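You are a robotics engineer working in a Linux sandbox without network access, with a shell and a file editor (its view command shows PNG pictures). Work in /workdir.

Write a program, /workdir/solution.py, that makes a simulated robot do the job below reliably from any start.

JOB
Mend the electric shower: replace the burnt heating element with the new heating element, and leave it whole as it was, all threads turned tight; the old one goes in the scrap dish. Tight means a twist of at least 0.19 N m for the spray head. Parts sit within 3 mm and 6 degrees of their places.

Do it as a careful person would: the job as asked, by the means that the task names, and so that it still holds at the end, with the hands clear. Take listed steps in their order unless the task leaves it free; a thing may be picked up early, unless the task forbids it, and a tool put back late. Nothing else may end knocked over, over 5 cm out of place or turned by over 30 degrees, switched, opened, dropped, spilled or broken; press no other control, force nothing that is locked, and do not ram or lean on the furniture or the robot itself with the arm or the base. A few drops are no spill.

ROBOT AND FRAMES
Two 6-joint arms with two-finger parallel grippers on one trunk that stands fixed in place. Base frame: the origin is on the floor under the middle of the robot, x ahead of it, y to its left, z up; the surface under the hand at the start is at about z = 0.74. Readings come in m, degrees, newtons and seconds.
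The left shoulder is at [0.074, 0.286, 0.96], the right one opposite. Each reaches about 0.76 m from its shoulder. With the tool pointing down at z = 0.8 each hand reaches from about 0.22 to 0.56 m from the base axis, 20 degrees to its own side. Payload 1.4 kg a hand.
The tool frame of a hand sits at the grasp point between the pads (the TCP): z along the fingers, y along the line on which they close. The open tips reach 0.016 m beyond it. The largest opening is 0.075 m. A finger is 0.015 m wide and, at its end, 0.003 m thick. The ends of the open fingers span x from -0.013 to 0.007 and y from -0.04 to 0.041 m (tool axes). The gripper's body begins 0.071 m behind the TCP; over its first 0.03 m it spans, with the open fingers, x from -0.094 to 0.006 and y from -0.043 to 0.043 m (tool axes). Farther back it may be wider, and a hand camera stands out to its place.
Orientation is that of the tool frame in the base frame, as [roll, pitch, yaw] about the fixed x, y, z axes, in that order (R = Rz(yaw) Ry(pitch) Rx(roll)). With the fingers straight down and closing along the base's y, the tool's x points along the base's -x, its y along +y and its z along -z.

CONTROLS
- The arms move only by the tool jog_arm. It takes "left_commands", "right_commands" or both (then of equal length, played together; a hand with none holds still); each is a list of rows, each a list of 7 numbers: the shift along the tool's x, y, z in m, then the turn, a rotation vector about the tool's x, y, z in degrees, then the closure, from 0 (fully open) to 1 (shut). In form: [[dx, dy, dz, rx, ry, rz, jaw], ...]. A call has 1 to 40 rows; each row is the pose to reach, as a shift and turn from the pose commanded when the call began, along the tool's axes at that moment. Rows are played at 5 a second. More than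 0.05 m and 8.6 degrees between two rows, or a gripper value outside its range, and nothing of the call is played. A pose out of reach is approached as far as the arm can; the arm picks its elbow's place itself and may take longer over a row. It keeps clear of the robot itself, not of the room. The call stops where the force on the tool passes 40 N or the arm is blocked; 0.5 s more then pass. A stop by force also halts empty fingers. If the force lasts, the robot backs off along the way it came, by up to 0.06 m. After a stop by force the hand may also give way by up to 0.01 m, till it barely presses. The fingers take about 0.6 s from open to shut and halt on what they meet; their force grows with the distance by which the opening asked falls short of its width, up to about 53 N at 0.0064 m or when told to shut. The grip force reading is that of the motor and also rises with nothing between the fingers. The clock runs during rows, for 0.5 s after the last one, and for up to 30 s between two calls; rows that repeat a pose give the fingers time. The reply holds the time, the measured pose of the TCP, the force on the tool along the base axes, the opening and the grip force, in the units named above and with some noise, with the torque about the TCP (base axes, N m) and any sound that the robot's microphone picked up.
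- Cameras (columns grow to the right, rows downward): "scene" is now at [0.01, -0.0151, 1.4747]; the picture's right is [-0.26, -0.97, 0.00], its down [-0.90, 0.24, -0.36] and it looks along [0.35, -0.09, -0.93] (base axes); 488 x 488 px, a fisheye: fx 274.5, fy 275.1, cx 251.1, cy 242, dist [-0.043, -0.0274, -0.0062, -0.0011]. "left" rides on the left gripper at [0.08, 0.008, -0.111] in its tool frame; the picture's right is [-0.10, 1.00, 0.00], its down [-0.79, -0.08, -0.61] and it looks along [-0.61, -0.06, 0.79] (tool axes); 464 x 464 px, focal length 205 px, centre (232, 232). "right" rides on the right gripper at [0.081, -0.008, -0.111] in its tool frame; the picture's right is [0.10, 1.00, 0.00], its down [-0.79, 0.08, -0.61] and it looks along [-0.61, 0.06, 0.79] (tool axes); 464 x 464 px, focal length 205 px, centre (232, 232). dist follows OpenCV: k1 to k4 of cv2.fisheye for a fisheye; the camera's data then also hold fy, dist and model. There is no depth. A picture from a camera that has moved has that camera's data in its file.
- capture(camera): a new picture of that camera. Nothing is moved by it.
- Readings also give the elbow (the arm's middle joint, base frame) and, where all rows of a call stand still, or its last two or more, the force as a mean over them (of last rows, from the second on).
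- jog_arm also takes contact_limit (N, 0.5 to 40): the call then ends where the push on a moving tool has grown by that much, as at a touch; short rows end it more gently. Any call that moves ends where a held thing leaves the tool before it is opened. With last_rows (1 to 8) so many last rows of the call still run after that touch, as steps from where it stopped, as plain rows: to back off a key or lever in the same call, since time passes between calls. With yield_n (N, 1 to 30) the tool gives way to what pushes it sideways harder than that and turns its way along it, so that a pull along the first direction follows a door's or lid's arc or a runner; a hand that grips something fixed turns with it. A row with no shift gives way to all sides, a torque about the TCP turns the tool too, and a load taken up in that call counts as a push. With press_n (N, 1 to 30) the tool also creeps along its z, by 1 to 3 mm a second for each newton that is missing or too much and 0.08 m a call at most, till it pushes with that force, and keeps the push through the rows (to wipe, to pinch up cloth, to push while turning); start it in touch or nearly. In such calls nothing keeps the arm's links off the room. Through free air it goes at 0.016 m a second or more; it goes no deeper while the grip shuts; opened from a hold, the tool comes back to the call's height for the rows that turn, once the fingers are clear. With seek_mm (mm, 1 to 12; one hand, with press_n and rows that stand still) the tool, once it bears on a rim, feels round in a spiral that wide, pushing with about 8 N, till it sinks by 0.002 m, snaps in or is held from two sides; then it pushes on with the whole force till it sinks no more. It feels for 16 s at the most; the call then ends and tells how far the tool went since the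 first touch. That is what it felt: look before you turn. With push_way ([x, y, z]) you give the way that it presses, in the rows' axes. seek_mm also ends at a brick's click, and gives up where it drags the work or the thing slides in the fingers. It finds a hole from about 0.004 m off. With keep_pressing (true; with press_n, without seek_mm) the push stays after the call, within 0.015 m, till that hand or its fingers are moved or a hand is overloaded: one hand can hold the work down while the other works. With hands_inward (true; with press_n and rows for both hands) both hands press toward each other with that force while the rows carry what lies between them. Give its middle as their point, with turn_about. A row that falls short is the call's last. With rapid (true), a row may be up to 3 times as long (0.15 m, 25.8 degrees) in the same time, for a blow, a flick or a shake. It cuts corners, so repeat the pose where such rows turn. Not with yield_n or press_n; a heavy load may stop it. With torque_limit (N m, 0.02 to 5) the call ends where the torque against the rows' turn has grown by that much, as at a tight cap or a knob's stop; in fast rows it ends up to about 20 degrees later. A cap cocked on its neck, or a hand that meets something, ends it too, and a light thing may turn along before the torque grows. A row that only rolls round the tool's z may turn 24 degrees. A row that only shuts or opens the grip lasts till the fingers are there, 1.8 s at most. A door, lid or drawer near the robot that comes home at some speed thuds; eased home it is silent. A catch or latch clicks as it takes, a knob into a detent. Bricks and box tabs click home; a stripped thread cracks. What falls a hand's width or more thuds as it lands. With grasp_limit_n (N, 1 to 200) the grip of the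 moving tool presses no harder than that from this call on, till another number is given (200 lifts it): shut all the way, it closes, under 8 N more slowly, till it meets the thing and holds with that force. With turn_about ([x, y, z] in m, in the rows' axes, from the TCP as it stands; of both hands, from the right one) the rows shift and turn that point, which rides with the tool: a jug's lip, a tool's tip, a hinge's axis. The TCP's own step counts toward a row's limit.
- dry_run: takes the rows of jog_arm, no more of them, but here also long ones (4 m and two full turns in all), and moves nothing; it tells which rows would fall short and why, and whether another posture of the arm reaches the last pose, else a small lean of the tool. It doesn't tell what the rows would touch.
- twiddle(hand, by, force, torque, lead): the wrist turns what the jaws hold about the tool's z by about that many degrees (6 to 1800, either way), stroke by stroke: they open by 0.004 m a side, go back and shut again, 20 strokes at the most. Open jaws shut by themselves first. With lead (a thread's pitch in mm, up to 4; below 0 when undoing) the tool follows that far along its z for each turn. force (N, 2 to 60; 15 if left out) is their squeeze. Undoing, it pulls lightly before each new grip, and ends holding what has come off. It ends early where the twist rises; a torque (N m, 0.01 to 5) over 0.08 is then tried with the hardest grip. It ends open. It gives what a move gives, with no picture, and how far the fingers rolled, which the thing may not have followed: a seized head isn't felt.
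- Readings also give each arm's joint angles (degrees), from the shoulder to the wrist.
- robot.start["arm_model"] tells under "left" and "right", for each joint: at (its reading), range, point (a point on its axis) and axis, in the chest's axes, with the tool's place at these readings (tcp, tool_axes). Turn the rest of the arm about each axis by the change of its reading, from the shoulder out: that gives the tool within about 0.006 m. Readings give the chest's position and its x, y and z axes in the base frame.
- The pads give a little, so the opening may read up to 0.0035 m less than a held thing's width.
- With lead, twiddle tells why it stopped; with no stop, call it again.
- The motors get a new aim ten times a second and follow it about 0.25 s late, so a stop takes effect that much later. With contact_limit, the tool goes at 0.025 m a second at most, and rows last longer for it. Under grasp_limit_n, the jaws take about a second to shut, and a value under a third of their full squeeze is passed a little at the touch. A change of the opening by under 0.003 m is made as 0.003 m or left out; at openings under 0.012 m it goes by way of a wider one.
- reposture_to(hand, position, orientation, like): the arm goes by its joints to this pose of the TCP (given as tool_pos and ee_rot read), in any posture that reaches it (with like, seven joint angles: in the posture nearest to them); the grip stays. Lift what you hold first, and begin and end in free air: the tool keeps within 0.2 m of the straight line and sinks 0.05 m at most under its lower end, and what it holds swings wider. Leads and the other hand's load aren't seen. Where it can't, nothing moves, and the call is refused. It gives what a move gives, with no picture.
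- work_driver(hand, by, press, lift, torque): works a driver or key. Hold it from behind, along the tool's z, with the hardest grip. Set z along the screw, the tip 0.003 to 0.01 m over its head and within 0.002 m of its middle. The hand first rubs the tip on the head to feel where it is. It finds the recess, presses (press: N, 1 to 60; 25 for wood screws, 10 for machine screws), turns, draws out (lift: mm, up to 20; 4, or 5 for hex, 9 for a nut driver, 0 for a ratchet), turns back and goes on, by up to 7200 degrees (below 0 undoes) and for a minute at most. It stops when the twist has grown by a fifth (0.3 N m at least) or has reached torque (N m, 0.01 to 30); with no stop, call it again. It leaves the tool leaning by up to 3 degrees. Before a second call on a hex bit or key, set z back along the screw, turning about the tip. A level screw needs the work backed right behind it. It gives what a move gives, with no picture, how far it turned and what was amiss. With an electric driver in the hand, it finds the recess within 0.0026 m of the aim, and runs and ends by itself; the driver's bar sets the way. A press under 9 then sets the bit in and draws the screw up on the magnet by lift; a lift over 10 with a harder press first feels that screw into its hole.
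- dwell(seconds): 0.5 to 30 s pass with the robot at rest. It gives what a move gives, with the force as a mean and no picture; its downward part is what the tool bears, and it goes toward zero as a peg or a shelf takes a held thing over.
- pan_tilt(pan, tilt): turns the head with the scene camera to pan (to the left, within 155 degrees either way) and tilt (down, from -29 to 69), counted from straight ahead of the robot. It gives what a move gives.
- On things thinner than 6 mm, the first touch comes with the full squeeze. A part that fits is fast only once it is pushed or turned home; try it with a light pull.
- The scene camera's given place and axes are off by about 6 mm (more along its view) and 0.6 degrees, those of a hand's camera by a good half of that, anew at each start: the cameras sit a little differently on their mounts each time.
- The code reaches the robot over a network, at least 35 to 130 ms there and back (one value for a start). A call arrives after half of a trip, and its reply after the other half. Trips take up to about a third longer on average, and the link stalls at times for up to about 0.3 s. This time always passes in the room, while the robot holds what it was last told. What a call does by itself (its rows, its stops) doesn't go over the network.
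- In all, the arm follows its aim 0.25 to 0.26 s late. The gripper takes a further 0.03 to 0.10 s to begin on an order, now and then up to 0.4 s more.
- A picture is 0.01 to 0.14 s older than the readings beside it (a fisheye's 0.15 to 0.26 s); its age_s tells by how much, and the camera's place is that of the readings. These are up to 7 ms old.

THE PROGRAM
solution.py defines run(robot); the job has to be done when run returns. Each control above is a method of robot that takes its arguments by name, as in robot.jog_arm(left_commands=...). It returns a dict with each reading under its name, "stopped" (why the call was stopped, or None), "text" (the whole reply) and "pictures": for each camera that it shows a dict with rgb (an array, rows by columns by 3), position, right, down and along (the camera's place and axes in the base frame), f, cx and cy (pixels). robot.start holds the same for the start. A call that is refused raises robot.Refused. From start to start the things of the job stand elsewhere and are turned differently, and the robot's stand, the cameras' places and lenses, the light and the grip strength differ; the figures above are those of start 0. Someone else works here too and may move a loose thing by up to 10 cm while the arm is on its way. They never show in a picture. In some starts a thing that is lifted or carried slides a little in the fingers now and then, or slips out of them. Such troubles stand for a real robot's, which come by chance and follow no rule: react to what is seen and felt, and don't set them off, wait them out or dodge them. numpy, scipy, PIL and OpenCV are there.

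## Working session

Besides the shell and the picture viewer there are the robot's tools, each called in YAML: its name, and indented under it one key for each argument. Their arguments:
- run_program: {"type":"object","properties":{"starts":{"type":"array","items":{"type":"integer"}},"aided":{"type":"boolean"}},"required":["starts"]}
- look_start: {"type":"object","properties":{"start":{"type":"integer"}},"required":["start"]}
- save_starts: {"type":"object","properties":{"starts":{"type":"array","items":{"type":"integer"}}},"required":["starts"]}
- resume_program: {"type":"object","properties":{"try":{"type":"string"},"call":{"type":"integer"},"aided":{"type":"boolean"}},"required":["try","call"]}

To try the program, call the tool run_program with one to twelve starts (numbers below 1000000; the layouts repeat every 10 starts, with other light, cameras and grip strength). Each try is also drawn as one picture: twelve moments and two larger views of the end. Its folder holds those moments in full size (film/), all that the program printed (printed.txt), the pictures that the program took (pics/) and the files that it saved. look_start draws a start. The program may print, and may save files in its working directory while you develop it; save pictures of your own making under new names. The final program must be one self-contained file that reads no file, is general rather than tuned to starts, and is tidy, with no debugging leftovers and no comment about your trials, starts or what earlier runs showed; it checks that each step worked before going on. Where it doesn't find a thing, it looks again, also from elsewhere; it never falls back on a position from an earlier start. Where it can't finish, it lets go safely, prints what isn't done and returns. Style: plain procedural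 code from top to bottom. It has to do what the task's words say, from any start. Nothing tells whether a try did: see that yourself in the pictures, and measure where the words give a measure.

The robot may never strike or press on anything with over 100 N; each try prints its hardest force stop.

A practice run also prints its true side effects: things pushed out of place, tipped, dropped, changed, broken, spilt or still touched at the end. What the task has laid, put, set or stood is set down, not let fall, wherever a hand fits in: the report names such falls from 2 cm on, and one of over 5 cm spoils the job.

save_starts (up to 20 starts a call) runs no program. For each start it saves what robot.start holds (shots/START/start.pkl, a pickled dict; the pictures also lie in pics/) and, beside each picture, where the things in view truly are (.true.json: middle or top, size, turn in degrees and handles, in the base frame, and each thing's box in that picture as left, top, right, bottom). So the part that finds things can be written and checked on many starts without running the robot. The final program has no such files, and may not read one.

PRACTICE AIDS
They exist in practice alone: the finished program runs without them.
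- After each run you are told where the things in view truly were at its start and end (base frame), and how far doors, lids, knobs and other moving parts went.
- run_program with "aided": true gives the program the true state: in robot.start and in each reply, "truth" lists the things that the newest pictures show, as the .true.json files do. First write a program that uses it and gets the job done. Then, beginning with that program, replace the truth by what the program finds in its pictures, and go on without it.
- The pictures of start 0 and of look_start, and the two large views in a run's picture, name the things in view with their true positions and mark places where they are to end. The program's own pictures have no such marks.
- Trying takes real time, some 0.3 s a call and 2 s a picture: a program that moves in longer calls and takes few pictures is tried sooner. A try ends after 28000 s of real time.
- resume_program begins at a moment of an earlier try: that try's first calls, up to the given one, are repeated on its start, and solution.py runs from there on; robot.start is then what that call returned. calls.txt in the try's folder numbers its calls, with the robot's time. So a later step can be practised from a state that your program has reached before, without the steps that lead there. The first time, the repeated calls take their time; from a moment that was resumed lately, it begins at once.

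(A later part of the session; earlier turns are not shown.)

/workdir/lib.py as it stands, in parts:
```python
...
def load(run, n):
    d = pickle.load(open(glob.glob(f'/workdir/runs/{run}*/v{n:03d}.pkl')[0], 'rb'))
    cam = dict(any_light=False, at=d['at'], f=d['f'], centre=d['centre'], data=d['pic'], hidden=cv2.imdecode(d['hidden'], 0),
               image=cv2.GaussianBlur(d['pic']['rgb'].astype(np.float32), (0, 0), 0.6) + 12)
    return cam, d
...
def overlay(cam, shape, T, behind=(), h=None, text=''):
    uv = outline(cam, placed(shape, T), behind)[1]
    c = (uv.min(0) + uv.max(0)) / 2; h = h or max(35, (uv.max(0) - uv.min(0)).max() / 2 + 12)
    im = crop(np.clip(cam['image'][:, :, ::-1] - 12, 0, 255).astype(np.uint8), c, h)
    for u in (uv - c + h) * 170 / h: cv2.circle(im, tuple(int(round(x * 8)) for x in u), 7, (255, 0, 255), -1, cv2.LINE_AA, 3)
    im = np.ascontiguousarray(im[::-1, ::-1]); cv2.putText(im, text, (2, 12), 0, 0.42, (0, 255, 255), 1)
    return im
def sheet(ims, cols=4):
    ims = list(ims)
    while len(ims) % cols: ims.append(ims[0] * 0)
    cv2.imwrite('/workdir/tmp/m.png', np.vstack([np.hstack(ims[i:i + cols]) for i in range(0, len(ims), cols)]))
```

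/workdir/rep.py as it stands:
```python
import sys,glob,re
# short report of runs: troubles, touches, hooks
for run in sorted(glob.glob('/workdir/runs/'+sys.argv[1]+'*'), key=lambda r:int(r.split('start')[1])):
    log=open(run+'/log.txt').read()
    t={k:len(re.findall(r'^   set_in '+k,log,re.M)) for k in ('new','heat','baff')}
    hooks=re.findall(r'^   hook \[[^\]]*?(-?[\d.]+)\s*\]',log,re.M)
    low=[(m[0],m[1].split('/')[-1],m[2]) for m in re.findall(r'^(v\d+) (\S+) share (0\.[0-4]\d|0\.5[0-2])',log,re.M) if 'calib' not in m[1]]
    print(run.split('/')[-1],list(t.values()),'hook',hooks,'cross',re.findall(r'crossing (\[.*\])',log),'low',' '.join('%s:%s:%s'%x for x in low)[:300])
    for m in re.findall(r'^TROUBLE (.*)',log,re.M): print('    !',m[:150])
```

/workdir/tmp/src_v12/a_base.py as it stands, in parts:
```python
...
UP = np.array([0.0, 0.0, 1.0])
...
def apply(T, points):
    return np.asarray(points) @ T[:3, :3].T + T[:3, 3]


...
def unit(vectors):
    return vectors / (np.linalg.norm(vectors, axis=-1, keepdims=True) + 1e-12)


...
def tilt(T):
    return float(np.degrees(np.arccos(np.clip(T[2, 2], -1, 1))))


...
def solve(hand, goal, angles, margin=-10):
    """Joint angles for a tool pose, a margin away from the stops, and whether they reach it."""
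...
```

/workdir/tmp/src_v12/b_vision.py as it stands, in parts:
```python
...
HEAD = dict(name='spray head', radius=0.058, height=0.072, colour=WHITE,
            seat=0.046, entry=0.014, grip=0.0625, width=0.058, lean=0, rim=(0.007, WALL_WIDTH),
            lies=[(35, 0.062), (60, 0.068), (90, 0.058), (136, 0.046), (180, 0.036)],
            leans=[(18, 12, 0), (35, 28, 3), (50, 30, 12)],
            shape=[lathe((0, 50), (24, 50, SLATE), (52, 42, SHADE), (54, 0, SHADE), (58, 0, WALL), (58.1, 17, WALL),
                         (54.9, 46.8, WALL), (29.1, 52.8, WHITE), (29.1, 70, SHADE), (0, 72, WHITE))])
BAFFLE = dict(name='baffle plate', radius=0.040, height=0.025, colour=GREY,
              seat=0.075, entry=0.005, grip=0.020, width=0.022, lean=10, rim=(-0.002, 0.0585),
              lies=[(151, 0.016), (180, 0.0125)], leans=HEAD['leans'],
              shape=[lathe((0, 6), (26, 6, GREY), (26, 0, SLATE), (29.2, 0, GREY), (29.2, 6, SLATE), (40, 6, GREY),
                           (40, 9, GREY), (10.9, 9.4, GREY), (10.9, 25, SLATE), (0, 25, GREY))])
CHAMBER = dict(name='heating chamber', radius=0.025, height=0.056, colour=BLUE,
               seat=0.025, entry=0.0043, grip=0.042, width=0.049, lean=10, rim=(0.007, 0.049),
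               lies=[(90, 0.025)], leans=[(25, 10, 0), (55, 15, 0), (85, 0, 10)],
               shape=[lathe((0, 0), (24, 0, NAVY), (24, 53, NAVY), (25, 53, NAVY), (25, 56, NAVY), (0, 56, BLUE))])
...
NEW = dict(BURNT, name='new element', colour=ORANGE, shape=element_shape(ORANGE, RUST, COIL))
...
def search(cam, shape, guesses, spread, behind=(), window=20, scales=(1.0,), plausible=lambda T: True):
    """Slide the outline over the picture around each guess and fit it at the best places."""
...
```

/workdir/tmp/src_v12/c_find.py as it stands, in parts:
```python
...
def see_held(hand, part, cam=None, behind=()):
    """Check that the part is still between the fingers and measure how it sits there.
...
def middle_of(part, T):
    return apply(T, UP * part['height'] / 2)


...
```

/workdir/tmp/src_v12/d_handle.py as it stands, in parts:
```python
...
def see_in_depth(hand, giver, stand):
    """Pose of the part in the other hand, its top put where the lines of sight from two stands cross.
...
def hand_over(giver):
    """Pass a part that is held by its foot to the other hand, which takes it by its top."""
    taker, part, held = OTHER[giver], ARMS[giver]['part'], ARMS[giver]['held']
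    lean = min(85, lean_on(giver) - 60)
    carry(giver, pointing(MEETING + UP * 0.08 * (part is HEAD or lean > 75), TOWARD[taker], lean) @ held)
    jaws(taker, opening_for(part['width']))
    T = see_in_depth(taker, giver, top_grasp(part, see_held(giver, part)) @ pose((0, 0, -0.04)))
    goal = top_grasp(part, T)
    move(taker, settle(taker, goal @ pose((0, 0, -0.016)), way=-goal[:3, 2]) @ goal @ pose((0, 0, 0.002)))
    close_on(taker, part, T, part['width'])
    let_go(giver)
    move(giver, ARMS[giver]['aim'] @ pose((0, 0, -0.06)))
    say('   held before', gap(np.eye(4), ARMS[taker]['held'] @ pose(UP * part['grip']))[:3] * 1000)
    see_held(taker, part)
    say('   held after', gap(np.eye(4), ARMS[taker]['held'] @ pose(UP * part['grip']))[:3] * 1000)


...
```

run_program:
  starts: [209,218,240,241,242,243,244,245,246,247,248,249]
  aided: true

```text
start 209: the program ran to its end; ended at 556 s after 395 calls; force stops 0; side effects: none; picture: runs/084_start209/film.png
truly, at the start (base frame, m): electric shower middle [0.513, -0.078, 0.77], turned -102.0 degrees; new heating element middle [0.473, -0.317, 0.771], turned -67.0 degrees; spray head middle [0.509, -0.095, 0.822], turned -102.0 degrees; scrap dish top [0.505, 0.179, 0.744], turned -69.0 degrees; card holder middle [0.473, -0.317, 0.747], turned -67.0 degrees; scrap dish middle [0.505, 0.179, 0.752], turned -69.0 degrees
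truly, at the end (base frame, m): electric shower middle [0.512, -0.082, 0.77], turned -101.0 degrees; spray head middle [0.508, -0.099, 0.822], turned -27.0 degrees; burnt heating element middle [0.501, 0.198, 0.757], turned -76.0 degrees; scrap dish top [0.505, 0.179, 0.744], turned -68.0 degrees; card holder middle [0.471, -0.317, 0.747], turned -67.0 degrees; scrap dish middle [0.505, 0.179, 0.752], turned -68.0 degrees
The shower is mended.

start 218: the program ran to its end; ended at 441 s after 333 calls; force stops 0; side effects: none; picture: runs/084_start218/film.png
truly, at the start (base frame, m): electric shower middle [0.503, -0.029, 0.77], turned -105.0 degrees; new heating element middle [0.361, -0.157, 0.752], turned -30.0 degrees; spray head middle [0.498, -0.047, 0.822], turned -105.0 degrees; scrap dish top [0.479, 0.195, 0.744], turned -90.0 degrees; scrap dish middle [0.479, 0.195, 0.752], turned -90.0 degrees; card holder middle [0.501, -0.256, 0.747], turned -87.0 degrees
truly, at the end (base frame, m): electric shower middle [0.378, -0.008, 0.77], turned -71.0 degrees; baffle plate middle [0.376, -0.405, 0.752], turned -107.0 degrees; new heating element middle [0.314, -0.127, 0.753], turned -52.0 degrees; heating chamber middle [0.494, -0.36, 0.768], turned -92.0 degrees; spray head middle [0.34, -0.252, 0.776], turned -7.0 degrees; burnt heating element middle [0.485, 0.205, 0.757], turned -69.0 degrees; scrap dish top [0.479, 0.195, 0.744], turned -90.0 degrees; card holder middle [0.501, -0.256, 0.747], turned -87.0 degrees; scrap dish middle [0.479, 0.195, 0.752], turned -90.0 degrees
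truly, parts that move: kitchen light switch slides from 0 (shut) to 4 (open) mm: -0 at the start, -0 to -0 on the way, -0 at the end
Trouble in the step "fit the new element": the fingers missed the new element
Trouble in the step "fit the new element": the fingers missed the new element
Trouble in the step "fit the new element": the fingers missed the new element
Trouble in the step "fit the new element": the two views of the new element do not agree
Trouble in the step "fit the new element": the fingers missed the new element
Trouble in the step "fit the new element": the two views of the new element do not agree
Not done: fit the new element, fit the heating chamber, fit the baffle plate, put on the spray head, screw the spray head tight, put the shower back, take the hands away

start 240: the program ran to its end; ended at 761 s after 486 calls; force stops 1, the hardest at 40 N; side effects: none; picture: runs/084_start240/film.png
truly, at the start (base frame, m): electric shower middle [0.537, -0.132, 0.77], turned -80.0 degrees; new heating element middle [0.512, -0.335, 0.771], turned -67.0 degrees; spray head middle [0.54, -0.15, 0.822], turned -80.0 degrees; scrap dish top [0.483, 0.173, 0.744], turned -76.0 degrees; card holder middle [0.512, -0.335, 0.747], turned -67.0 degrees; scrap dish middle [0.483, 0.173, 0.752], turned -76.0 degrees
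truly, at the end (base frame, m): electric shower middle [0.53, -0.133, 0.77], turned -80.0 degrees; spray head middle [0.533, -0.151, 0.822], turned -5.0 degrees; burnt heating element middle [0.493, 0.188, 0.757], turned -71.0 degrees; scrap dish top [0.483, 0.173, 0.744], turned -76.0 degrees; card holder middle [0.508, -0.335, 0.747], turned -67.0 degrees; scrap dish middle [0.483, 0.173, 0.752], turned -76.0 degrees
truly, parts that move: kitchen light switch slides from 0 (shut) to 4 (open) mm: -0 at the start, -0 to -0 on the way, -0 at the end
Trouble in the step "pull out the burnt element": a move was stopped: stopped in row 1 (left hand): the force on the tool passed its limit at 40 N (the readings are from after the stop); the commanded pose is now the measured one
Trouble in the step "screw the spray head tight": the spray head does not get tight
The shower is mended.

start 241: the program ran to its end; ended at 601 s after 400 calls; force stops 0; side effects: none; picture: runs/084_start241/film.png
truly, at the start (base frame, m): electric shower middle [0.499, -0.131, 0.77], turned -97.0 degrees; new heating element middle [0.526, -0.285, 0.752], turned -91.0 degrees; spray head middle [0.497, -0.148, 0.822], turned -97.0 degrees; scrap dish top [0.508, 0.172, 0.744], turned -88.0 degrees; card holder middle [0.457, -0.311, 0.747], turned -88.0 degrees; scrap dish middle [0.508, 0.172, 0.752], turned -88.0 degrees
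truly, at the end (base frame, m): electric shower middle [0.495, -0.13, 0.77], turned -97.0 degrees; spray head middle [0.493, -0.148, 0.822], turned -22.0 degrees; burnt heating element middle [0.502, 0.182, 0.757], turned -75.0 degrees; scrap dish top [0.508, 0.172, 0.744], turned -88.0 degrees; card holder middle [0.457, -0.311, 0.747], turned -88.0 degrees; scrap dish middle [0.508, 0.172, 0.752], turned -88.0 degrees
The shower is mended.

start 242: the program ran to its end; ended at 557 s after 390 calls; force stops 0; side effects: none; picture: runs/084_start242/film.png
truly, at the start (base frame, m): electric shower middle [0.514, -0.123, 0.77], turned -72.0 degrees; new heating element middle [0.494, -0.371, 0.771], turned -103.0 degrees; spray head middle [0.52, -0.14, 0.822], turned -72.0 degrees; scrap dish top [0.525, 0.112, 0.744], turned -111.0 degrees; scrap dish middle [0.525, 0.112, 0.752], turned -111.0 degrees; card holder middle [0.494, -0.371, 0.747], turned -103.0 degrees
truly, at the end (base frame, m): electric shower middle [0.508, -0.126, 0.77], turned -72.0 degrees; spray head middle [0.514, -0.143, 0.822], turned 4.0 degrees; burnt heating element middle [0.529, 0.121, 0.757], turned -19.0 degrees; scrap dish top [0.525, 0.112, 0.744], turned -111.0 degrees; card holder middle [0.491, -0.371, 0.747], turned -103.0 degrees; scrap dish middle [0.525, 0.112, 0.752], turned -111.0 degrees
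truly, parts that move: kitchen light switch slides from 0 (shut) to 4 (open) mm: -0 at the start, -0 to -0 on the way, -0 at the end
The shower is mended.

start 243: the program ran to its end; ended at 659 s after 445 calls; force stops 0; side effects: none; picture: runs/084_start243/film.png
truly, at the start (base frame, m): electric shower middle [0.504, -0.083, 0.77], turned -94.0 degrees; new heating element middle [0.464, -0.263, 0.771], turned -89.0 degrees; spray head middle [0.503, -0.101, 0.822], turned -94.0 degrees; scrap dish top [0.486, 0.239, 0.744], turned -64.0 degrees; card holder middle [0.464, -0.263, 0.747], turned -89.0 degrees; scrap dish middle [0.486, 0.239, 0.752], turned -64.0 degrees
truly, at the end (base frame, m): electric shower middle [0.497, -0.086, 0.77], turned -94.0 degrees; spray head middle [0.496, -0.104, 0.822], turned -20.0 degrees; burnt heating element middle [0.473, 0.236, 0.757], turned -44.0 degrees; scrap dish top [0.486, 0.239, 0.744], turned -64.0 degrees; card holder middle [0.461, -0.264, 0.747], turned -89.0 degrees; scrap dish middle [0.486, 0.239, 0.752], turned -64.0 degrees
truly, parts that move: kitchen light switch slides from 0 (shut) to 4 (open) mm: -0 at the start, -0 to -0 on the way, -0 at the end
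Trouble in the step "bring the shower closer": a move was stopped: stopped in row 8 (right hand): the held thing left the tool; the commanded pose is now the measured one
Trouble in the step "bring the shower closer": the left hand does not see the shower
The shower is mended.

start 244: the program ran to its end; ended at 600 s after 408 calls; force stops 0; side effects: none; picture: runs/084_start244/film.png
truly, at the start (base frame, m): electric shower middle [0.518, -0.066, 0.77], turned -108.0 degrees; new heating element middle [0.417, -0.336, 0.752], turned 77.0 degrees; spray head middle [0.513, -0.083, 0.822], turned -108.0 degrees; scrap dish top [0.476, 0.182, 0.744], turned -101.0 degrees; scrap dish middle [0.476, 0.182, 0.752], turned -101.0 degrees; card holder middle [0.51, -0.271, 0.747], turned -104.0 degrees
truly, at the end (base frame, m): electric shower middle [0.512, -0.067, 0.77], turned -108.0 degrees; spray head middle [0.507, -0.084, 0.822], turned -32.0 degrees; burnt heating element middle [0.464, 0.189, 0.757], turned -73.0 degrees; scrap dish top [0.476, 0.182, 0.744], turned -101.0 degrees; scrap dish middle [0.476, 0.182, 0.752], turned -101.0 degrees; card holder middle [0.51, -0.271, 0.747], turned -104.0 degrees
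truly, parts that move: kitchen light switch slides from 0 (shut) to 4 (open) mm: -0 at the start, -0 to -0 on the way, -0 at the end
The shower is mended.

start 245: the program ran to its end; ended at 564 s after 398 calls; force stops 0; side effects: none; picture: runs/084_start245/film.png
truly, at the start (base frame, m): electric shower middle [0.493, -0.101, 0.77], turned -110.0 degrees; new heating element middle [0.497, -0.357, 0.771], turned -100.0 degrees; spray head middle [0.487, -0.117, 0.822], turned -110.0 degrees; scrap dish top [0.505, 0.119, 0.744], turned -93.0 degrees; card holder middle [0.497, -0.357, 0.747], turned -100.0 degrees; scrap dish middle [0.505, 0.119, 0.752], turned -93.0 degrees
truly, at the end (base frame, m): electric shower middle [0.49, -0.103, 0.77], turned -109.0 degrees; spray head middle [0.484, -0.12, 0.822], turned -34.0 degrees; burnt heating element middle [0.5, 0.127, 0.757], turned -92.0 degrees; scrap dish top [0.505, 0.119, 0.744], turned -93.0 degrees; card holder middle [0.494, -0.357, 0.747], turned -100.0 degrees; scrap dish middle [0.505, 0.119, 0.752], turned -93.0 degrees
truly, parts that move: kitchen light switch slides from 0 (shut) to 4 (open) mm: -0 at the start, -0 to -0 on the way, -0 at the end
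The shower is mended.

start 246: the program ran to its end; ended at 767 s after 529 calls; force stops 0; side effects: none; picture: runs/084_start246/film.png
truly, at the start (base frame, m): electric shower middle [0.502, 0.048, 0.77], turned -88.0 degrees; new heating element middle [0.549, -0.175, 0.752], turned 57.0 degrees; spray head middle [0.502, 0.03, 0.822], turned -88.0 degrees; scrap dish top [0.475, 0.285, 0.744], turned -84.0 degrees; scrap dish middle [0.475, 0.285, 0.752], turned -84.0 degrees; card holder middle [0.443, -0.194, 0.747], turned -93.0 degrees
truly, at the end (base frame, m): electric shower middle [0.496, 0.049, 0.77], turned -87.0 degrees; spray head middle [0.497, 0.031, 0.822], turned -12.0 degrees; burnt heating element middle [0.477, 0.278, 0.757], turned 103.0 degrees; scrap dish top [0.475, 0.285, 0.744], turned -84.0 degrees; scrap dish middle [0.475, 0.285, 0.752], turned -84.0 degrees; card holder middle [0.443, -0.194, 0.747], turned -93.0 degrees
truly, parts that move: kitchen light switch slides from 0 (shut) to 4 (open) mm: -0 at the start, -0 to -0 on the way, -0 at the end
Trouble in the step "take off the heating chamber": a move was stopped: stopped in row 18 (right hand): the held thing left the tool; the commanded pose is now the measured one
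The shower is mended.

start 247: the program ran to its end; ended at 558 s after 386 calls; force stops 0; side effects: none; picture: runs/084_start247/film.png
truly, at the start (base frame, m): electric shower middle [0.508, -0.085, 0.77], turned -103.0 degrees; new heating element middle [0.488, -0.265, 0.771], turned -115.0 degrees; spray head middle [0.505, -0.102, 0.822], turned -103.0 degrees; scrap dish top [0.482, 0.206, 0.744], turned -78.0 degrees; card holder middle [0.488, -0.265, 0.747], turned -115.0 degrees; scrap dish middle [0.482, 0.206, 0.752], turned -78.0 degrees
truly, at the end (base frame, m): electric shower middle [0.502, -0.085, 0.77], turned -102.0 degrees; spray head middle [0.498, -0.103, 0.822], turned -28.0 degrees; burnt heating element middle [0.484, 0.216, 0.757], turned -57.0 degrees; scrap dish top [0.483, 0.206, 0.744], turned -78.0 degrees; card holder middle [0.485, -0.264, 0.747], turned -116.0 degrees; scrap dish middle [0.483, 0.206, 0.752], turned -78.0 degrees
truly, parts that move: kitchen light switch slides from 0 (shut) to 4 (open) mm: -0 at the start, -0 to -0 on the way, -0 at the end
The shower is mended.

start 248: the program ran to its end; ended at 636 s after 436 calls; force stops 0; side effects: none; picture: runs/084_start248/film.png
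truly, at the start (base frame, m): electric shower middle [0.503, -0.029, 0.77], turned -105.0 degrees; new heating element middle [0.361, -0.157, 0.752], turned -30.0 degrees; spray head middle [0.498, -0.047, 0.822], turned -105.0 degrees; scrap dish top [0.479, 0.195, 0.744], turned -90.0 degrees; scrap dish middle [0.479, 0.195, 0.752], turned -90.0 degrees; card holder middle [0.501, -0.256, 0.747], turned -87.0 degrees
truly, at the end (base frame, m): electric shower middle [0.492, -0.031, 0.77], turned -105.0 degrees; spray head middle [0.487, -0.048, 0.822], turned -31.0 degrees; burnt heating element middle [0.47, 0.198, 0.757], turned -69.0 degrees; scrap dish top [0.479, 0.195, 0.744], turned -90.0 degrees; card holder middle [0.501, -0.256, 0.747], turned -87.0 degrees; scrap dish middle [0.479, 0.195, 0.752], turned -90.0 degrees
truly, parts that move: kitchen light switch slides from 0 (shut) to 4 (open) mm: -0 at the start, -0 to -0 on the way, -0 at the end
The shower is mended.

start 249: the program ran to its end; ended at 607 s after 416 calls; force stops 0; side effects: none; picture: runs/084_start249/film.png
truly, at the start (base frame, m): electric shower middle [0.513, -0.078, 0.77], turned -102.0 degrees; new heating element middle [0.473, -0.317, 0.771], turned -67.0 degrees; spray head middle [0.509, -0.095, 0.822], turned -102.0 degrees; scrap dish top [0.505, 0.179, 0.744], turned -69.0 degrees; card holder middle [0.473, -0.317, 0.747], turned -67.0 degrees; scrap dish middle [0.505, 0.179, 0.752], turned -69.0 degrees
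truly, at the end (base frame, m): electric shower middle [0.508, -0.08, 0.77], turned -100.0 degrees; spray head middle [0.505, -0.097, 0.822], turned -25.0 degrees; burnt heating element middle [0.508, 0.202, 0.757], turned -74.0 degrees; scrap dish top [0.505, 0.179, 0.744], turned -69.0 degrees; card holder middle [0.472, -0.317, 0.747], turned -67.0 degrees; scrap dish middle [0.505, 0.179, 0.752], turned -69.0 degrees
The shower is mended.
```

```bash
cd /workdir && python3 rep.py 084 | cut -c1-260; sed -n '/^== 8 /,$p' runs/084_start218/log.txt | grep -E "^v|TROUB|grip|heard|crossing|lean|offset" | grep -v improved | cut -c1-170 | sed 's/ \+/ /g' | head -60; tail -2 runs/084_start218/log.txt
```

```text
084_start209 [1, 1, 1] hook ['9.8'] cross [] low v2:spot_shower:0.18 v3:spot_shower:0.18 v41:pins:0.00
084_start218 [0, 0, 0] hook [] cross ['[ 2.6 25.  -2. ]', '[ 2.9 24.6 -3.2]', '[ 3.2 26.1 -2.8]', '[ 4.1 31.  -3.3]', '[ 3.3 26.6 -2.6]', '[ 4.1 29.6 -2.5]'] low v2:spot_shower:0.21 v3:spot_shower:0.15 v51:see_offered:0.52 v54:see_offered:0.52
    ! fit the new element the fingers missed the new element
    ! fit the new element the fingers missed the new element
    ! fit the new element the fingers missed the new element
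    ! fit the new element the two views of the new element do not agree
    ! fit the new element the fingers missed the new element
    ! fit the new element the two views of the new element do not agree
084_start240 [1, 1, 1] hook ['17.4', '11.5'] cross [] low v2:spot_shower:0.06 v3:spot_shower:0.10 v41:pins:0.00 v80:see_offered:0.51 v87:see_shower:0.52 v88:see_shower:0.52
    ! pull out the burnt element a move was stopped: stopped in row 1 (left hand): the force on the tool passed its limit at 40 N (the readings are from aft
    ! screw the spray head tight the spray head does not get tight
084_start241 [2, 1, 1] hook ['11.4'] cross ['[ 1.  12.2 -2. ]'] low v2:spot_shower:0.21 v3:spot_shower:0.06 v44:pins:0.00
084_start242 [1, 1, 1] hook ['11.7'] cross [] low v2:spot_shower:0.17 v3:spot_shower:0.03 v38:pins:0.00
084_start243 [4, 2, 1] hook ['10.9'] cross [] low v2:spot_shower:0.23 v3:spot_shower:0.16 v12:learn_arm:0.45 v14:spot_shower:0.24 v15:spot_shower:0.16 v48:pins:0.00 v96:see_shower:0.50 v97:see_shower:0.50
    ! bring the shower closer a move was stopped: stopped in row 8 (right hand): the held thing left the tool; the commanded pose is now the measured one
    ! bring the shower closer the left hand does not see the shower
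084_start244 [3, 2, 1] hook ['12.1'] cross ['[ 0.8 12.4 -1.1]'] low v2:spot_shower:0.11 v3:spot_shower:0.22 v10:see_shower:0.49 v11:see_shower:0.49 v54:pins:0.00 v103:see_shower:0.51 v104:see_shower:0.51
084_start245 [2, 1, 3] hook ['12.'] cross [] low v2:spot_shower:0.04 v3:spot_shower:0.18 v9:see_shower:0.52 v10:see_shower:0.52 v39:pins:0.00 v87:see_shower:0.52 v88:see_shower:0.52 v90:see_shower:0.52 v91:see_shower:0.52
084_start246 [7, 1, 1] hook ['9.7'] cross ['[-1.2 -6.4  1.7]', '[0.6 5.8 0.2]'] low v2:spot_shower:0.04 v3:spot_shower:0.19 v67:pins:0.00
    ! take off the heating chamber a move was stopped: stopped in row 18 (right hand): the held thing left the tool; the commanded pose is now the measured 
084_start247 [1, 3, 1] hook ['11.2'] cross [] low v2:spot_shower:0.05 v3:spot_shower:0.10 v38:pins:0.00
084_start248 [2, 1, 1] hook ['10.5'] cross ['[ -2.7 -11.1  -1.4]'] low v2:spot_shower:0.12 v3:spot_shower:0.07 v50:pins:0.00
084_start249 [4, 1, 1] hook ['10.6'] cross [] low v2:spot_shower:0.10 v3:spot_shower:0.19 v8:see_shower:0.49 v39:pins:0.00
v29 locate/see_near/see_loose share 0.67 [ 370.3 -180.6 747.7] yaw-28.2 tilt[-48.6 30.3]
v32 fetch/pick_up/see_loose share 0.74 [ 368.3 -183.2 751.9] yaw-29.9 tilt[-48.8 29.9]
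 #197 t288 close_on/grip/jaws r n1 p[ 363.8 -150.9 763.8] lag[1.3 0.1 2. ][-0.2 -0.4 0.1] F[-1.1, -0.1, -0.1] T[-0.04, 0.0, -0.03] w0.0241 
v35 fetch/pick_up/see_held share 0.65 [ 365.1 -186.5 783.6] yaw-47.6 tilt[-48.9 29.8]
 lean -65.92125382680979 13.439388939823376
v36 turn_round/lay/see_loose share 0.64 [ 454.7 -157. 747.2] yaw-74.5 tilt[ 20. -53.7]
v39 fetch/pick_up/see_loose share 0.68 [ 451.8 -163.3 745. ] yaw-69.2 tilt[ 25.6 -51.3]
 #222 t321 close_on/grip/jaws r n1 p[ 470.3 -151.7 760.8] lag[-1.9 -0.8 4.6][-0.2 0.4 0.1] F[-1.1, -0.2, 3.1] T[0.01, 0.08, 0.01] w0.0234 
v42 fetch/pick_up/see_held share 0.83 [ 450.7 -164.4 770.2] yaw-60.5 tilt[ 25.6 -50.9]
 lean 95.3537479380891 15.799797597261744
v43 fetch/hand_over/see_held share 0.83 [449.3 -16. 852. ] yaw91.8 tilt[ 1. 48.7]
v44 hand_over/see_in_depth/see_offered share 0.58 [456.1 -46.9 851.7] yaw92.4 tilt[ 1.4 50.2]
v45 hand_over/see_in_depth/see_offered share 0.53 [449.2 -50.9 851.7] yaw91.5 tilt[ 0.4 49.9]
 crossing [ 2.6 25. -2. ]
 #239 t348 close_on/grip/jaws l n1 p[457.6 36. 869.1] lag[-0.2 1. 2.2][-0. -0.5 0. ] F[-1.5, 1.8, -0.8] T[-0.01, -0.09, -0.06] w0.033 
TROUBLE fit the new element the fingers missed the new element
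 lean 93.50315210118615 16.886802247094565
v46 fetch/hand_over/see_held share 0.81 [450.3 -15.3 854.5] yaw95.1 tilt[ 1.6 49.5]
v47 hand_over/see_in_depth/see_offered share 0.53 [464.1 -74.3 854.5] yaw95.7 tilt[ 2.3 49.4]
v48 hand_over/see_in_depth/see_offered share 0.55 [449.3 -49.6 854.9] yaw95.0 tilt[ 0.7 50.8]
 crossing [ 2.9 24.6 -3.2]
 #257 t367 close_on/grip/jaws l n1 p[458.4 36.8 872.8] lag[0. 0.1 4. ][-0.3 -0.4 -0. ] F[-1.5, 1.0, -0.5] T[-0.01, -0.05, -0.1] w0.0337 
TROUBLE fit the new element the fingers missed the new element
 lean 93.31702772615 17.06914086633035
v49 fetch/hand_over/see_held share 0.82 [450.2 -15.2 855.1] yaw95.9 tilt[ 1.5 49.4]
v50 hand_over/see_in_depth/see_offered share 0.53 [464.5 -74.4 855.7] yaw96.4 tilt[ 1.8 49.5]
v51 hand_over/see_in_depth/see_offered share 0.52 [449. -50.1 855.2] yaw95.6 tilt[ 0.4 50.7]
 crossing [ 3.2 26.1 -2.8]
 #275 t386 close_on/grip/jaws l n1 p[458.9 37.6 876.2] lag[-0.5 0.2 3.7][-0.2 0.2 -0.1] F[0.3, 0.3, 0.5] T[-0.02, 0.07, -0.03] w0.0347 
TROUBLE fit the new element the fingers missed the new element
 lean 93.26894896054455 17.033513472723367
v52 fetch/hand_over/see_held share 0.82 [450.5 -14.7 857.2] yaw96.4 tilt[ 1.5 49.5]
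v53 hand_over/see_in_depth/see_offered share 0.54 [464.4 -70.5 857.2] yaw96.6 tilt[ 1.8 49.5]
v54 hand_over/see_in_depth/see_offered share 0.52 [448.8 -53.7 857.3] yaw96.3 tilt[ 0.7 50.7]
 crossing [ 4.1 31. -3.3]
TROUBLE fit the new element the two views of the new element do not agree
 lean 93.36329409352497 17.037189423636246
v55 fetch/hand_over/see_held share 0.79 [450.1 -14.4 856.2] yaw96.2 tilt[ 1.5 49.6]
v56 hand_over/see_in_depth/see_offered share 0.53 [457.2 -51.3 857.3] yaw97.1 tilt[ 1.8 50.9]
v57 hand_over/see_in_depth/see_offered share 0.53 [448.4 -50.6 856.1] yaw96.1 tilt[ 0.8 50.5]
 crossing [ 3.3 26.6 -2.6]
 #305 t412 close_on/grip/jaws l n1 p[458.8 37.4 876.1] lag[ 0.8 -0.3 3.7][-0.2 -0.1 -0. ] F[1.0, 0.0, -0.1] T[0.0, 0.04, -0.02] w0.0343 
TROUBLE fit the new element the fingers missed the new element
 lean 93.49927171251919 16.93855880133662
v58 fetch/hand_over/see_held share 0.82 [450.9 -15.1 857.4] yaw95.9 tilt[ 1.5 49.5]
v59 hand_over/see_in_depth/see_offered share 0.53 [459.1 -48.4 858.2] yaw96.5 tilt[ 1.5 50.9]
v60 hand_over/see_in_depth/see_offered share 0.54 [448.7 -51.1 857. ] yaw95.8 tilt[ 0.7 50.7]
 crossing [ 4.1 29.6 -2.5]
TROUBLE fit the new element the two views of the new element do not agree
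left offset [ 2.3 -0. -0. -1.5 0.7 0.2] mount [-0.6 -2.2 1.4]
right offset [-2.1 0.2 0.8 3.4 0.5 0.1] mount [-2.5 3.2 0.8]
left offset [ 2.3 -0.  -0.  -1.5  0.7  0.2] mount [-0.6 -2.2  1.4]
right offset [-2.1  0.2  0.8  3.4  0.5  0.1] mount [-2.5  3.2  0.8]
```

```bash
cd /workdir && cat > tmp/t4.py <<'E'
from lib import *
ims=[]
for run,ns in (('084_start218',(43,44,45,47)),):
    for n in ns:
        cam,d=load(run,n); ims.append(overlay(cam,NEW['shape'],d['T'],h=60,text=str(n)))
        print(n,[ (t['centre'],t['tilt']) for t in d['truth'] if t['name'].startswith('new')], middle_of(NEW,d['T'])*1000, cam['at'][:3,3]*1000)
import re
for run in ('084_start241','084_start248'):
    L=open(f'runs/{run}/log.txt').read()
    for m in re.finditer(r'v(\d+) \S*(see_in_depth/see_offered|hand_over/see_held)',L):
        cam,d=load(run,int(m[1]))
        if 'depth' in m[2]: ims.append(overlay(cam,NEW['shape'],d['T'],h=60,text=run+m[1]))
        print(run,m[1],[ (t['centre'],t['tilt']) for t in d['truth'] if t['name'].startswith('new')], middle_of(NEW,d['T'])*1000, cam['at'][:3,3]*1000)
sheet(ims)
E
python3 - < tmp/t4.py; grep -E "^v[0-9]+ \S*(learn_arm|bring_closer)|residual|^== [23] " runs/084_start218/log.txt | cut -c1-140
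```

```text
43 [([0.456, 0.014, 0.867], 67)] [449.7   4.8 864.9] [ 453.  -137.1  912.2]
44 [([0.456, 0.014, 0.867], 67)] [456.7 -25.5 863.5] [397.6 201.2 857.8]
45 [([0.456, 0.015, 0.867], 67)] [449.3 -29.6 863.7] [478.5 199.9 858. ]
47 [([0.457, 0.015, 0.869], 68)] [465.1 -53.2 866.9] [401.8 199.2 852.6]
084_start241 36 [([0.46, 0.012, 0.864], 60)] [450.    7.  863.8] [ 456.1 -141.6  849.6]
084_start241 37 [([0.46, 0.012, 0.864], 60)] [452.3  -6.6 860.3] [395.6 204.4 847.4]
084_start241 38 [([0.46, 0.012, 0.864], 60)] [450.2 -12.2 861.5] [477.9 203.  847.5]
084_start241 39 [([0.46, 0.012, 0.864], 60)] [451.1  -3.5 861.9] [461.4 158.  837. ]
084_start241 40 [([0.46, 0.012, 0.864], 60)] [451.5   4.3 861.6] [461.4 158.  837. ]
084_start248 43 [([0.464, 0.011, 0.869], 60)] [449.5   7.5 869.2] [ 455.8 -142.5  905.5]
084_start248 44 [([0.464, 0.011, 0.869], 60)] [450.3   9.7 867.6] [ 455.8 -142.5  905.5]
084_start248 45 [([0.464, 0.011, 0.869], 60)] [449.6 -12.3 867.3] [393.8 204.8 860.8]
084_start248 46 [([0.464, 0.011, 0.869], 60)] [452.    6.7 871.3] [473.6 201.  861.8]
084_start248 47 [([0.463, 0.011, 0.869], 60)] [447.9  -4.6 872. ] [455.4 150.  846. ]
v4 find_shower/learn_arm share 0.83 [509.8 -28.6 751.9] yaw75.7 tilt[-3.6 -2.4]
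   residual 0.7948788795990659 1.4279772022693078
v5 find_shower/learn_arm share 0.83 [498.5 -61.1 740.2] yaw73.1 tilt[-0.3 -0.1]
   residual 0.5222456446750803 1.5498093065226701
v6 find_shower/learn_arm share 0.80 [500.  -60.6 745.3] yaw71.9 tilt[-1.  -0.2]
   residual 1.2270361492274253 2.254924649101132
v7 find_shower/learn_arm share 0.83 [490.4 -63.2 739.4] yaw72.7 tilt[-0.1 -0.4]
   residual 1.254431926236037 2.2535962771755744
== 2 call 18 t=23.0 electric  [0.503, -0.029, 0.77] y-105.0 t0 [0.74, 0.8] | new heati [0.361, -0.157, 0.752] y-30.0 t90 [0.74, 0.765] | spr
v8 bring_closer/carry_shower/see_shower share 0.71 [497.3 -61.8 742.5] yaw72.7 tilt[-0.4 -0. ]
v9 bring_closer/carry_shower/see_shower share 0.58 [380.2 -43.5 741.5] yaw105.7 tilt[-0.1 -0.2]
v10 bring_closer/carry_shower/see_shower share 0.58 [380.2 -43.5 741.5] yaw105.7 tilt[-0.1 -0.2]
v11 bring_closer/learn_arm share 0.71 [382.6 -24.3 736. ] yaw107.5 tilt[ 1.6 -0.7]
   residual 0.255222169951851 0.7891016855605872
v12 bring_closer/learn_arm share 0.68 [379.8 -43.6 740.6] yaw105.3 tilt[0.2 0.2]
   residual 0.26793978337966357 0.84663348039845
v13 bring_closer/learn_arm share 0.61 [378.7 -44.4 740.5] yaw105.8 tilt[0.3 0.1]
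   residual 0.6508226830927999 0.7827965663495343
v14 bring_closer/see_shower share 0.88 [379.5 -46.4 738.7] yaw111.6 tilt[0.1 0.1]
== 3 call 36 t=50.6 electric  [0.382, -0.015, 0.77] y-73.0 t0 [0.74, 0.8] | new heati [0.361, -0.157, 0.752] y-30.0 t90 [0.74, 0.765] | spra
```

View /workdir/tmp/m.png

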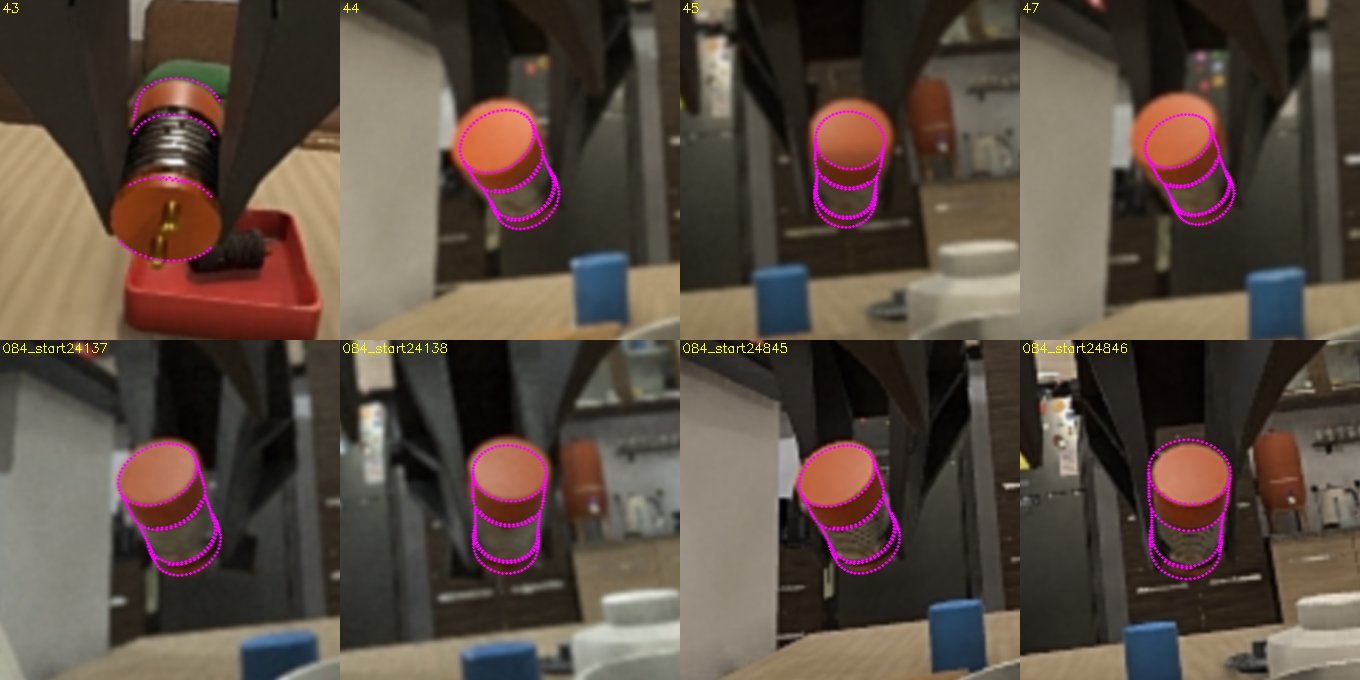

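```bash
cd /workdir && cat > tmp/t4.py <<'E'
from lib import *
import re
ims=[]
for run in sorted(glob.glob('runs/07[36]_*')+glob.glob('runs/08[34]_*')):
    L=open(f'{run}/log.txt').read(); run=run[5:]
    for m in list(re.finditer(r'v(\d+) \S*hand_over/see_held(?:(?!\nv).)*\n(?:v\d+ \S*see_held.*?\n)?(?:(?!\nv).)*?\nv(\d+) \S*see_in_depth(?:(?!\nv).)*\nv(\d+) \S*see_in_depth',L,re.S))[:2]:
        _,g=load(run,int(m[1])); part=[p for p in (NEW,CHAMBER,BAFFLE,HEAD) if len(p['shape'][0]['profile'])==len(g['shape'][0]['profile']) and np.allclose(p['shape'][0]['profile'],g['shape'][0]['profile'])][0]
        top=UP*part['height']; out=[]
        tt=[t['tilt'] for t in g['truth'] if t['name'][:3]==part['name'][:3]]
        for doubt,scales in (((8,8,8,1.5,1.5,1),np.linspace(.85,1.3,4)),((8,8,8,6,6,1),(0.94,1,1.06)),((6,6,6,8,8,8),(1,))):
            flats, sums = 0.04*np.eye(3), 0.04*apply(g['T'],top); sh=[]
            for n in (int(m[2]),int(m[3])):
                cam,d=load(run,n); T,s=search(cam,part['shape'],[g['T']],doubt,window=16,scales=scales); eye=cam['at'][:3,3]
                sight=unit(apply(T,top)-eye); flat=np.eye(3)-np.outer(sight,sight); flats,sums=flats+flat,sums+flat@eye
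                sh.append(f'{s:.2f}/{(apply(T,top)-apply(g["T"],top))[1]*1000:.0f}/{tilt(T):.0f}')
                if run=='084_start218' and len(ims)<6: ims.append(overlay(cam,part['shape'],T,h=40))
            out.append(' '.join(sh)+f' => {(np.linalg.solve(flats,sums)-apply(g["T"],top))[1]*1000:.0f}')
        print(run,part['name'][:4],tt,round(tilt(g['T'])),' | '.join(out))
sheet(ims,2)
E
python3 - < tmp/t4.py; grep -h "held after" runs/07[36]_*/log.txt runs/08[34]_*/log.txt | tr '\n' ' ' | sed 's/held after//g; s/ \+/ /g'
```

```text
073_start204 new  [61] 61 0.68/-3/59 0.64/14/61 => 2 | 0.69/12/61 0.64/12/61 => 2 | 0.69/-4/58 0.60/-8/58 => 2
073_start206 new  [62] 62 0.65/6/62 0.60/-14/59 => -2 | 0.65/7/63 0.62/-13/58 => -3 | 0.65/5/62 0.60/7/62 => -3
073_start208 new  [61] 58 0.67/-9/59 0.65/-23/58 => -12 | 0.67/-8/60 0.63/-4/60 => -10 | 0.68/-7/60 0.63/-3/60 => -10
073_start211 new  [61] 61 0.67/-17/59 0.62/-21/58 => -10 | 0.67/-16/58 0.64/0/61 => -11 | 0.61/-2/60 0.64/0/61 => -12
073_start218 new  [62] 62 0.59/3/61 0.57/-17/60 => -6 | 0.60/2/61 0.58/-16/59 => -6 | 0.62/2/60 0.58/8/61 => -5
073_start98 new  [61] 61 0.70/-26/59 0.66/-6/62 => -16 | 0.70/-25/59 0.67/-6/62 => -16 | 0.65/-7/61 0.66/-5/62 => -17
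076_start221 new  [61] 61 0.72/-25/59 0.66/-27/58 => -15 | 0.68/-5/61 0.64/-5/61 => -17 | 0.68/-5/61 0.64/-4/61 => -17
076_start221 new  [61] 59 0.13/10/58 0.39/-18/60 => 73 | 0.16/-4/57 0.34/-13/54 => 69 | 0.19/-6/60 0.32/-4/53 => -20
076_start224 new  [62] 61 0.61/2/61 0.57/10/62 => -4 | 0.61/3/61 0.57/7/62 => -4 | 0.60/2/61 0.57/7/62 => -5
076_start226 new  [61] 61 0.69/-17/58 0.70/2/60 => -8 | 0.70/-16/57 0.70/2/60 => -8 | 0.67/-1/60 0.70/2/60 => -7
076_start228 new  [62] 62 0.65/-21/60 0.64/1/63 => -12 | 0.66/-20/60 0.64/2/63 => -11 | 0.63/-5/61 0.64/1/63 => -12
083_start231 new  [60] 61 0.64/-16/58 0.63/-0/61 => -11 | 0.65/-16/58 0.63/-0/61 => -11 | 0.60/-4/59 0.63/-1/61 => -12
083_start234 new  [61] 61 0.68/-4/59 0.64/13/60 => -1 | 0.69/-5/58 0.65/13/60 => -1 | 0.70/-5/58 0.63/-6/57 => -1
083_start236 new  [61] 61 0.62/-11/58 0.57/8/60 => -3 | 0.62/-10/58 0.57/8/60 => -3 | 0.62/-7/59 0.57/8/60 => -3
083_start236 new  [61] 59 0.15/-28/59 0.18/-31/58 => 48 | 0.16/15/59 0.25/-10/54 => 52 | 0.14/10/61 0.27/-1/50 => 49
083_start238 new  [59] 59 0.61/-5/59 0.53/3/59 => -8 | 0.61/-6/59 0.54/7/60 => -9 | 0.61/-5/59 0.53/3/59 => -8
084_start218 new  [67] 58 0.57/-30/61 0.53/-34/61 => -9 | 0.61/-17/63 0.54/7/66 => -7 | 0.57/-3/64 0.55/7/65 => -5
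084_start218 new  [68] 60 0.53/-59/60 0.55/-33/63 => -9 | 0.62/3/67 0.55/6/68 => -3 | 0.63/3/67 0.55/6/68 => -3
084_start241 new  [60] 60 0.65/-14/59 0.58/-20/58 => -8 | 0.65/-13/58 0.58/-17/57 => -8 | 0.64/-11/59 0.57/5/61 => -8
084_start244 new  [63] 61 0.63/-19/60 0.58/-23/60 => -10 | 0.63/-17/60 0.59/1/62 => -9 | 0.61/-2/62 0.59/1/62 => -9
084_start246 heat [59] 61 0.65/-2/57 0.61/4/59 => -2 | 0.70/-2/57 0.66/1/56 => -3 | 0.70/-2/57 0.65/1/56 => -3
084_start246 heat [59] 63 0.30/-54/63 0.34/-67/65 => 8 | 0.23/-15/59 0.35/-22/66 => -64 | 0.34/-4/59 0.34/5/61 => 35
084_start248 new  [60] 58 0.66/-20/57 0.65/-1/59 => -12 | 0.67/-20/57 0.66/-1/59 => -10 | 0.67/-4/60 0.66/-1/59 => -10
 [ 1.2 0.1 10.3] [-3.7 -0.1 10.6] [-6.9 -0.3 7.6] [-4.3 -0.1 11.3] [-1.6 0.1 8.6] [-6.1 -0.2 12.2] [-5.9 0.5 3.8] [-4.3 -0.2 2.9] [ 0.3 0.3 10. ] [-5.2 0. 9.6] [-2.6 -0.4 10.4] [-4. 0.4 3.6] [1.7 0.3 7.3] [-2.1 0.5 6.6] [2.2 2. 9.7] [-2. 0.3 7.3] [-4. -0. 11.7] [0.5 0.2 8.7] [6.9 0.7 6.5] [-4. -0.1 8.5] [-3.1 0. 7.6] 
```

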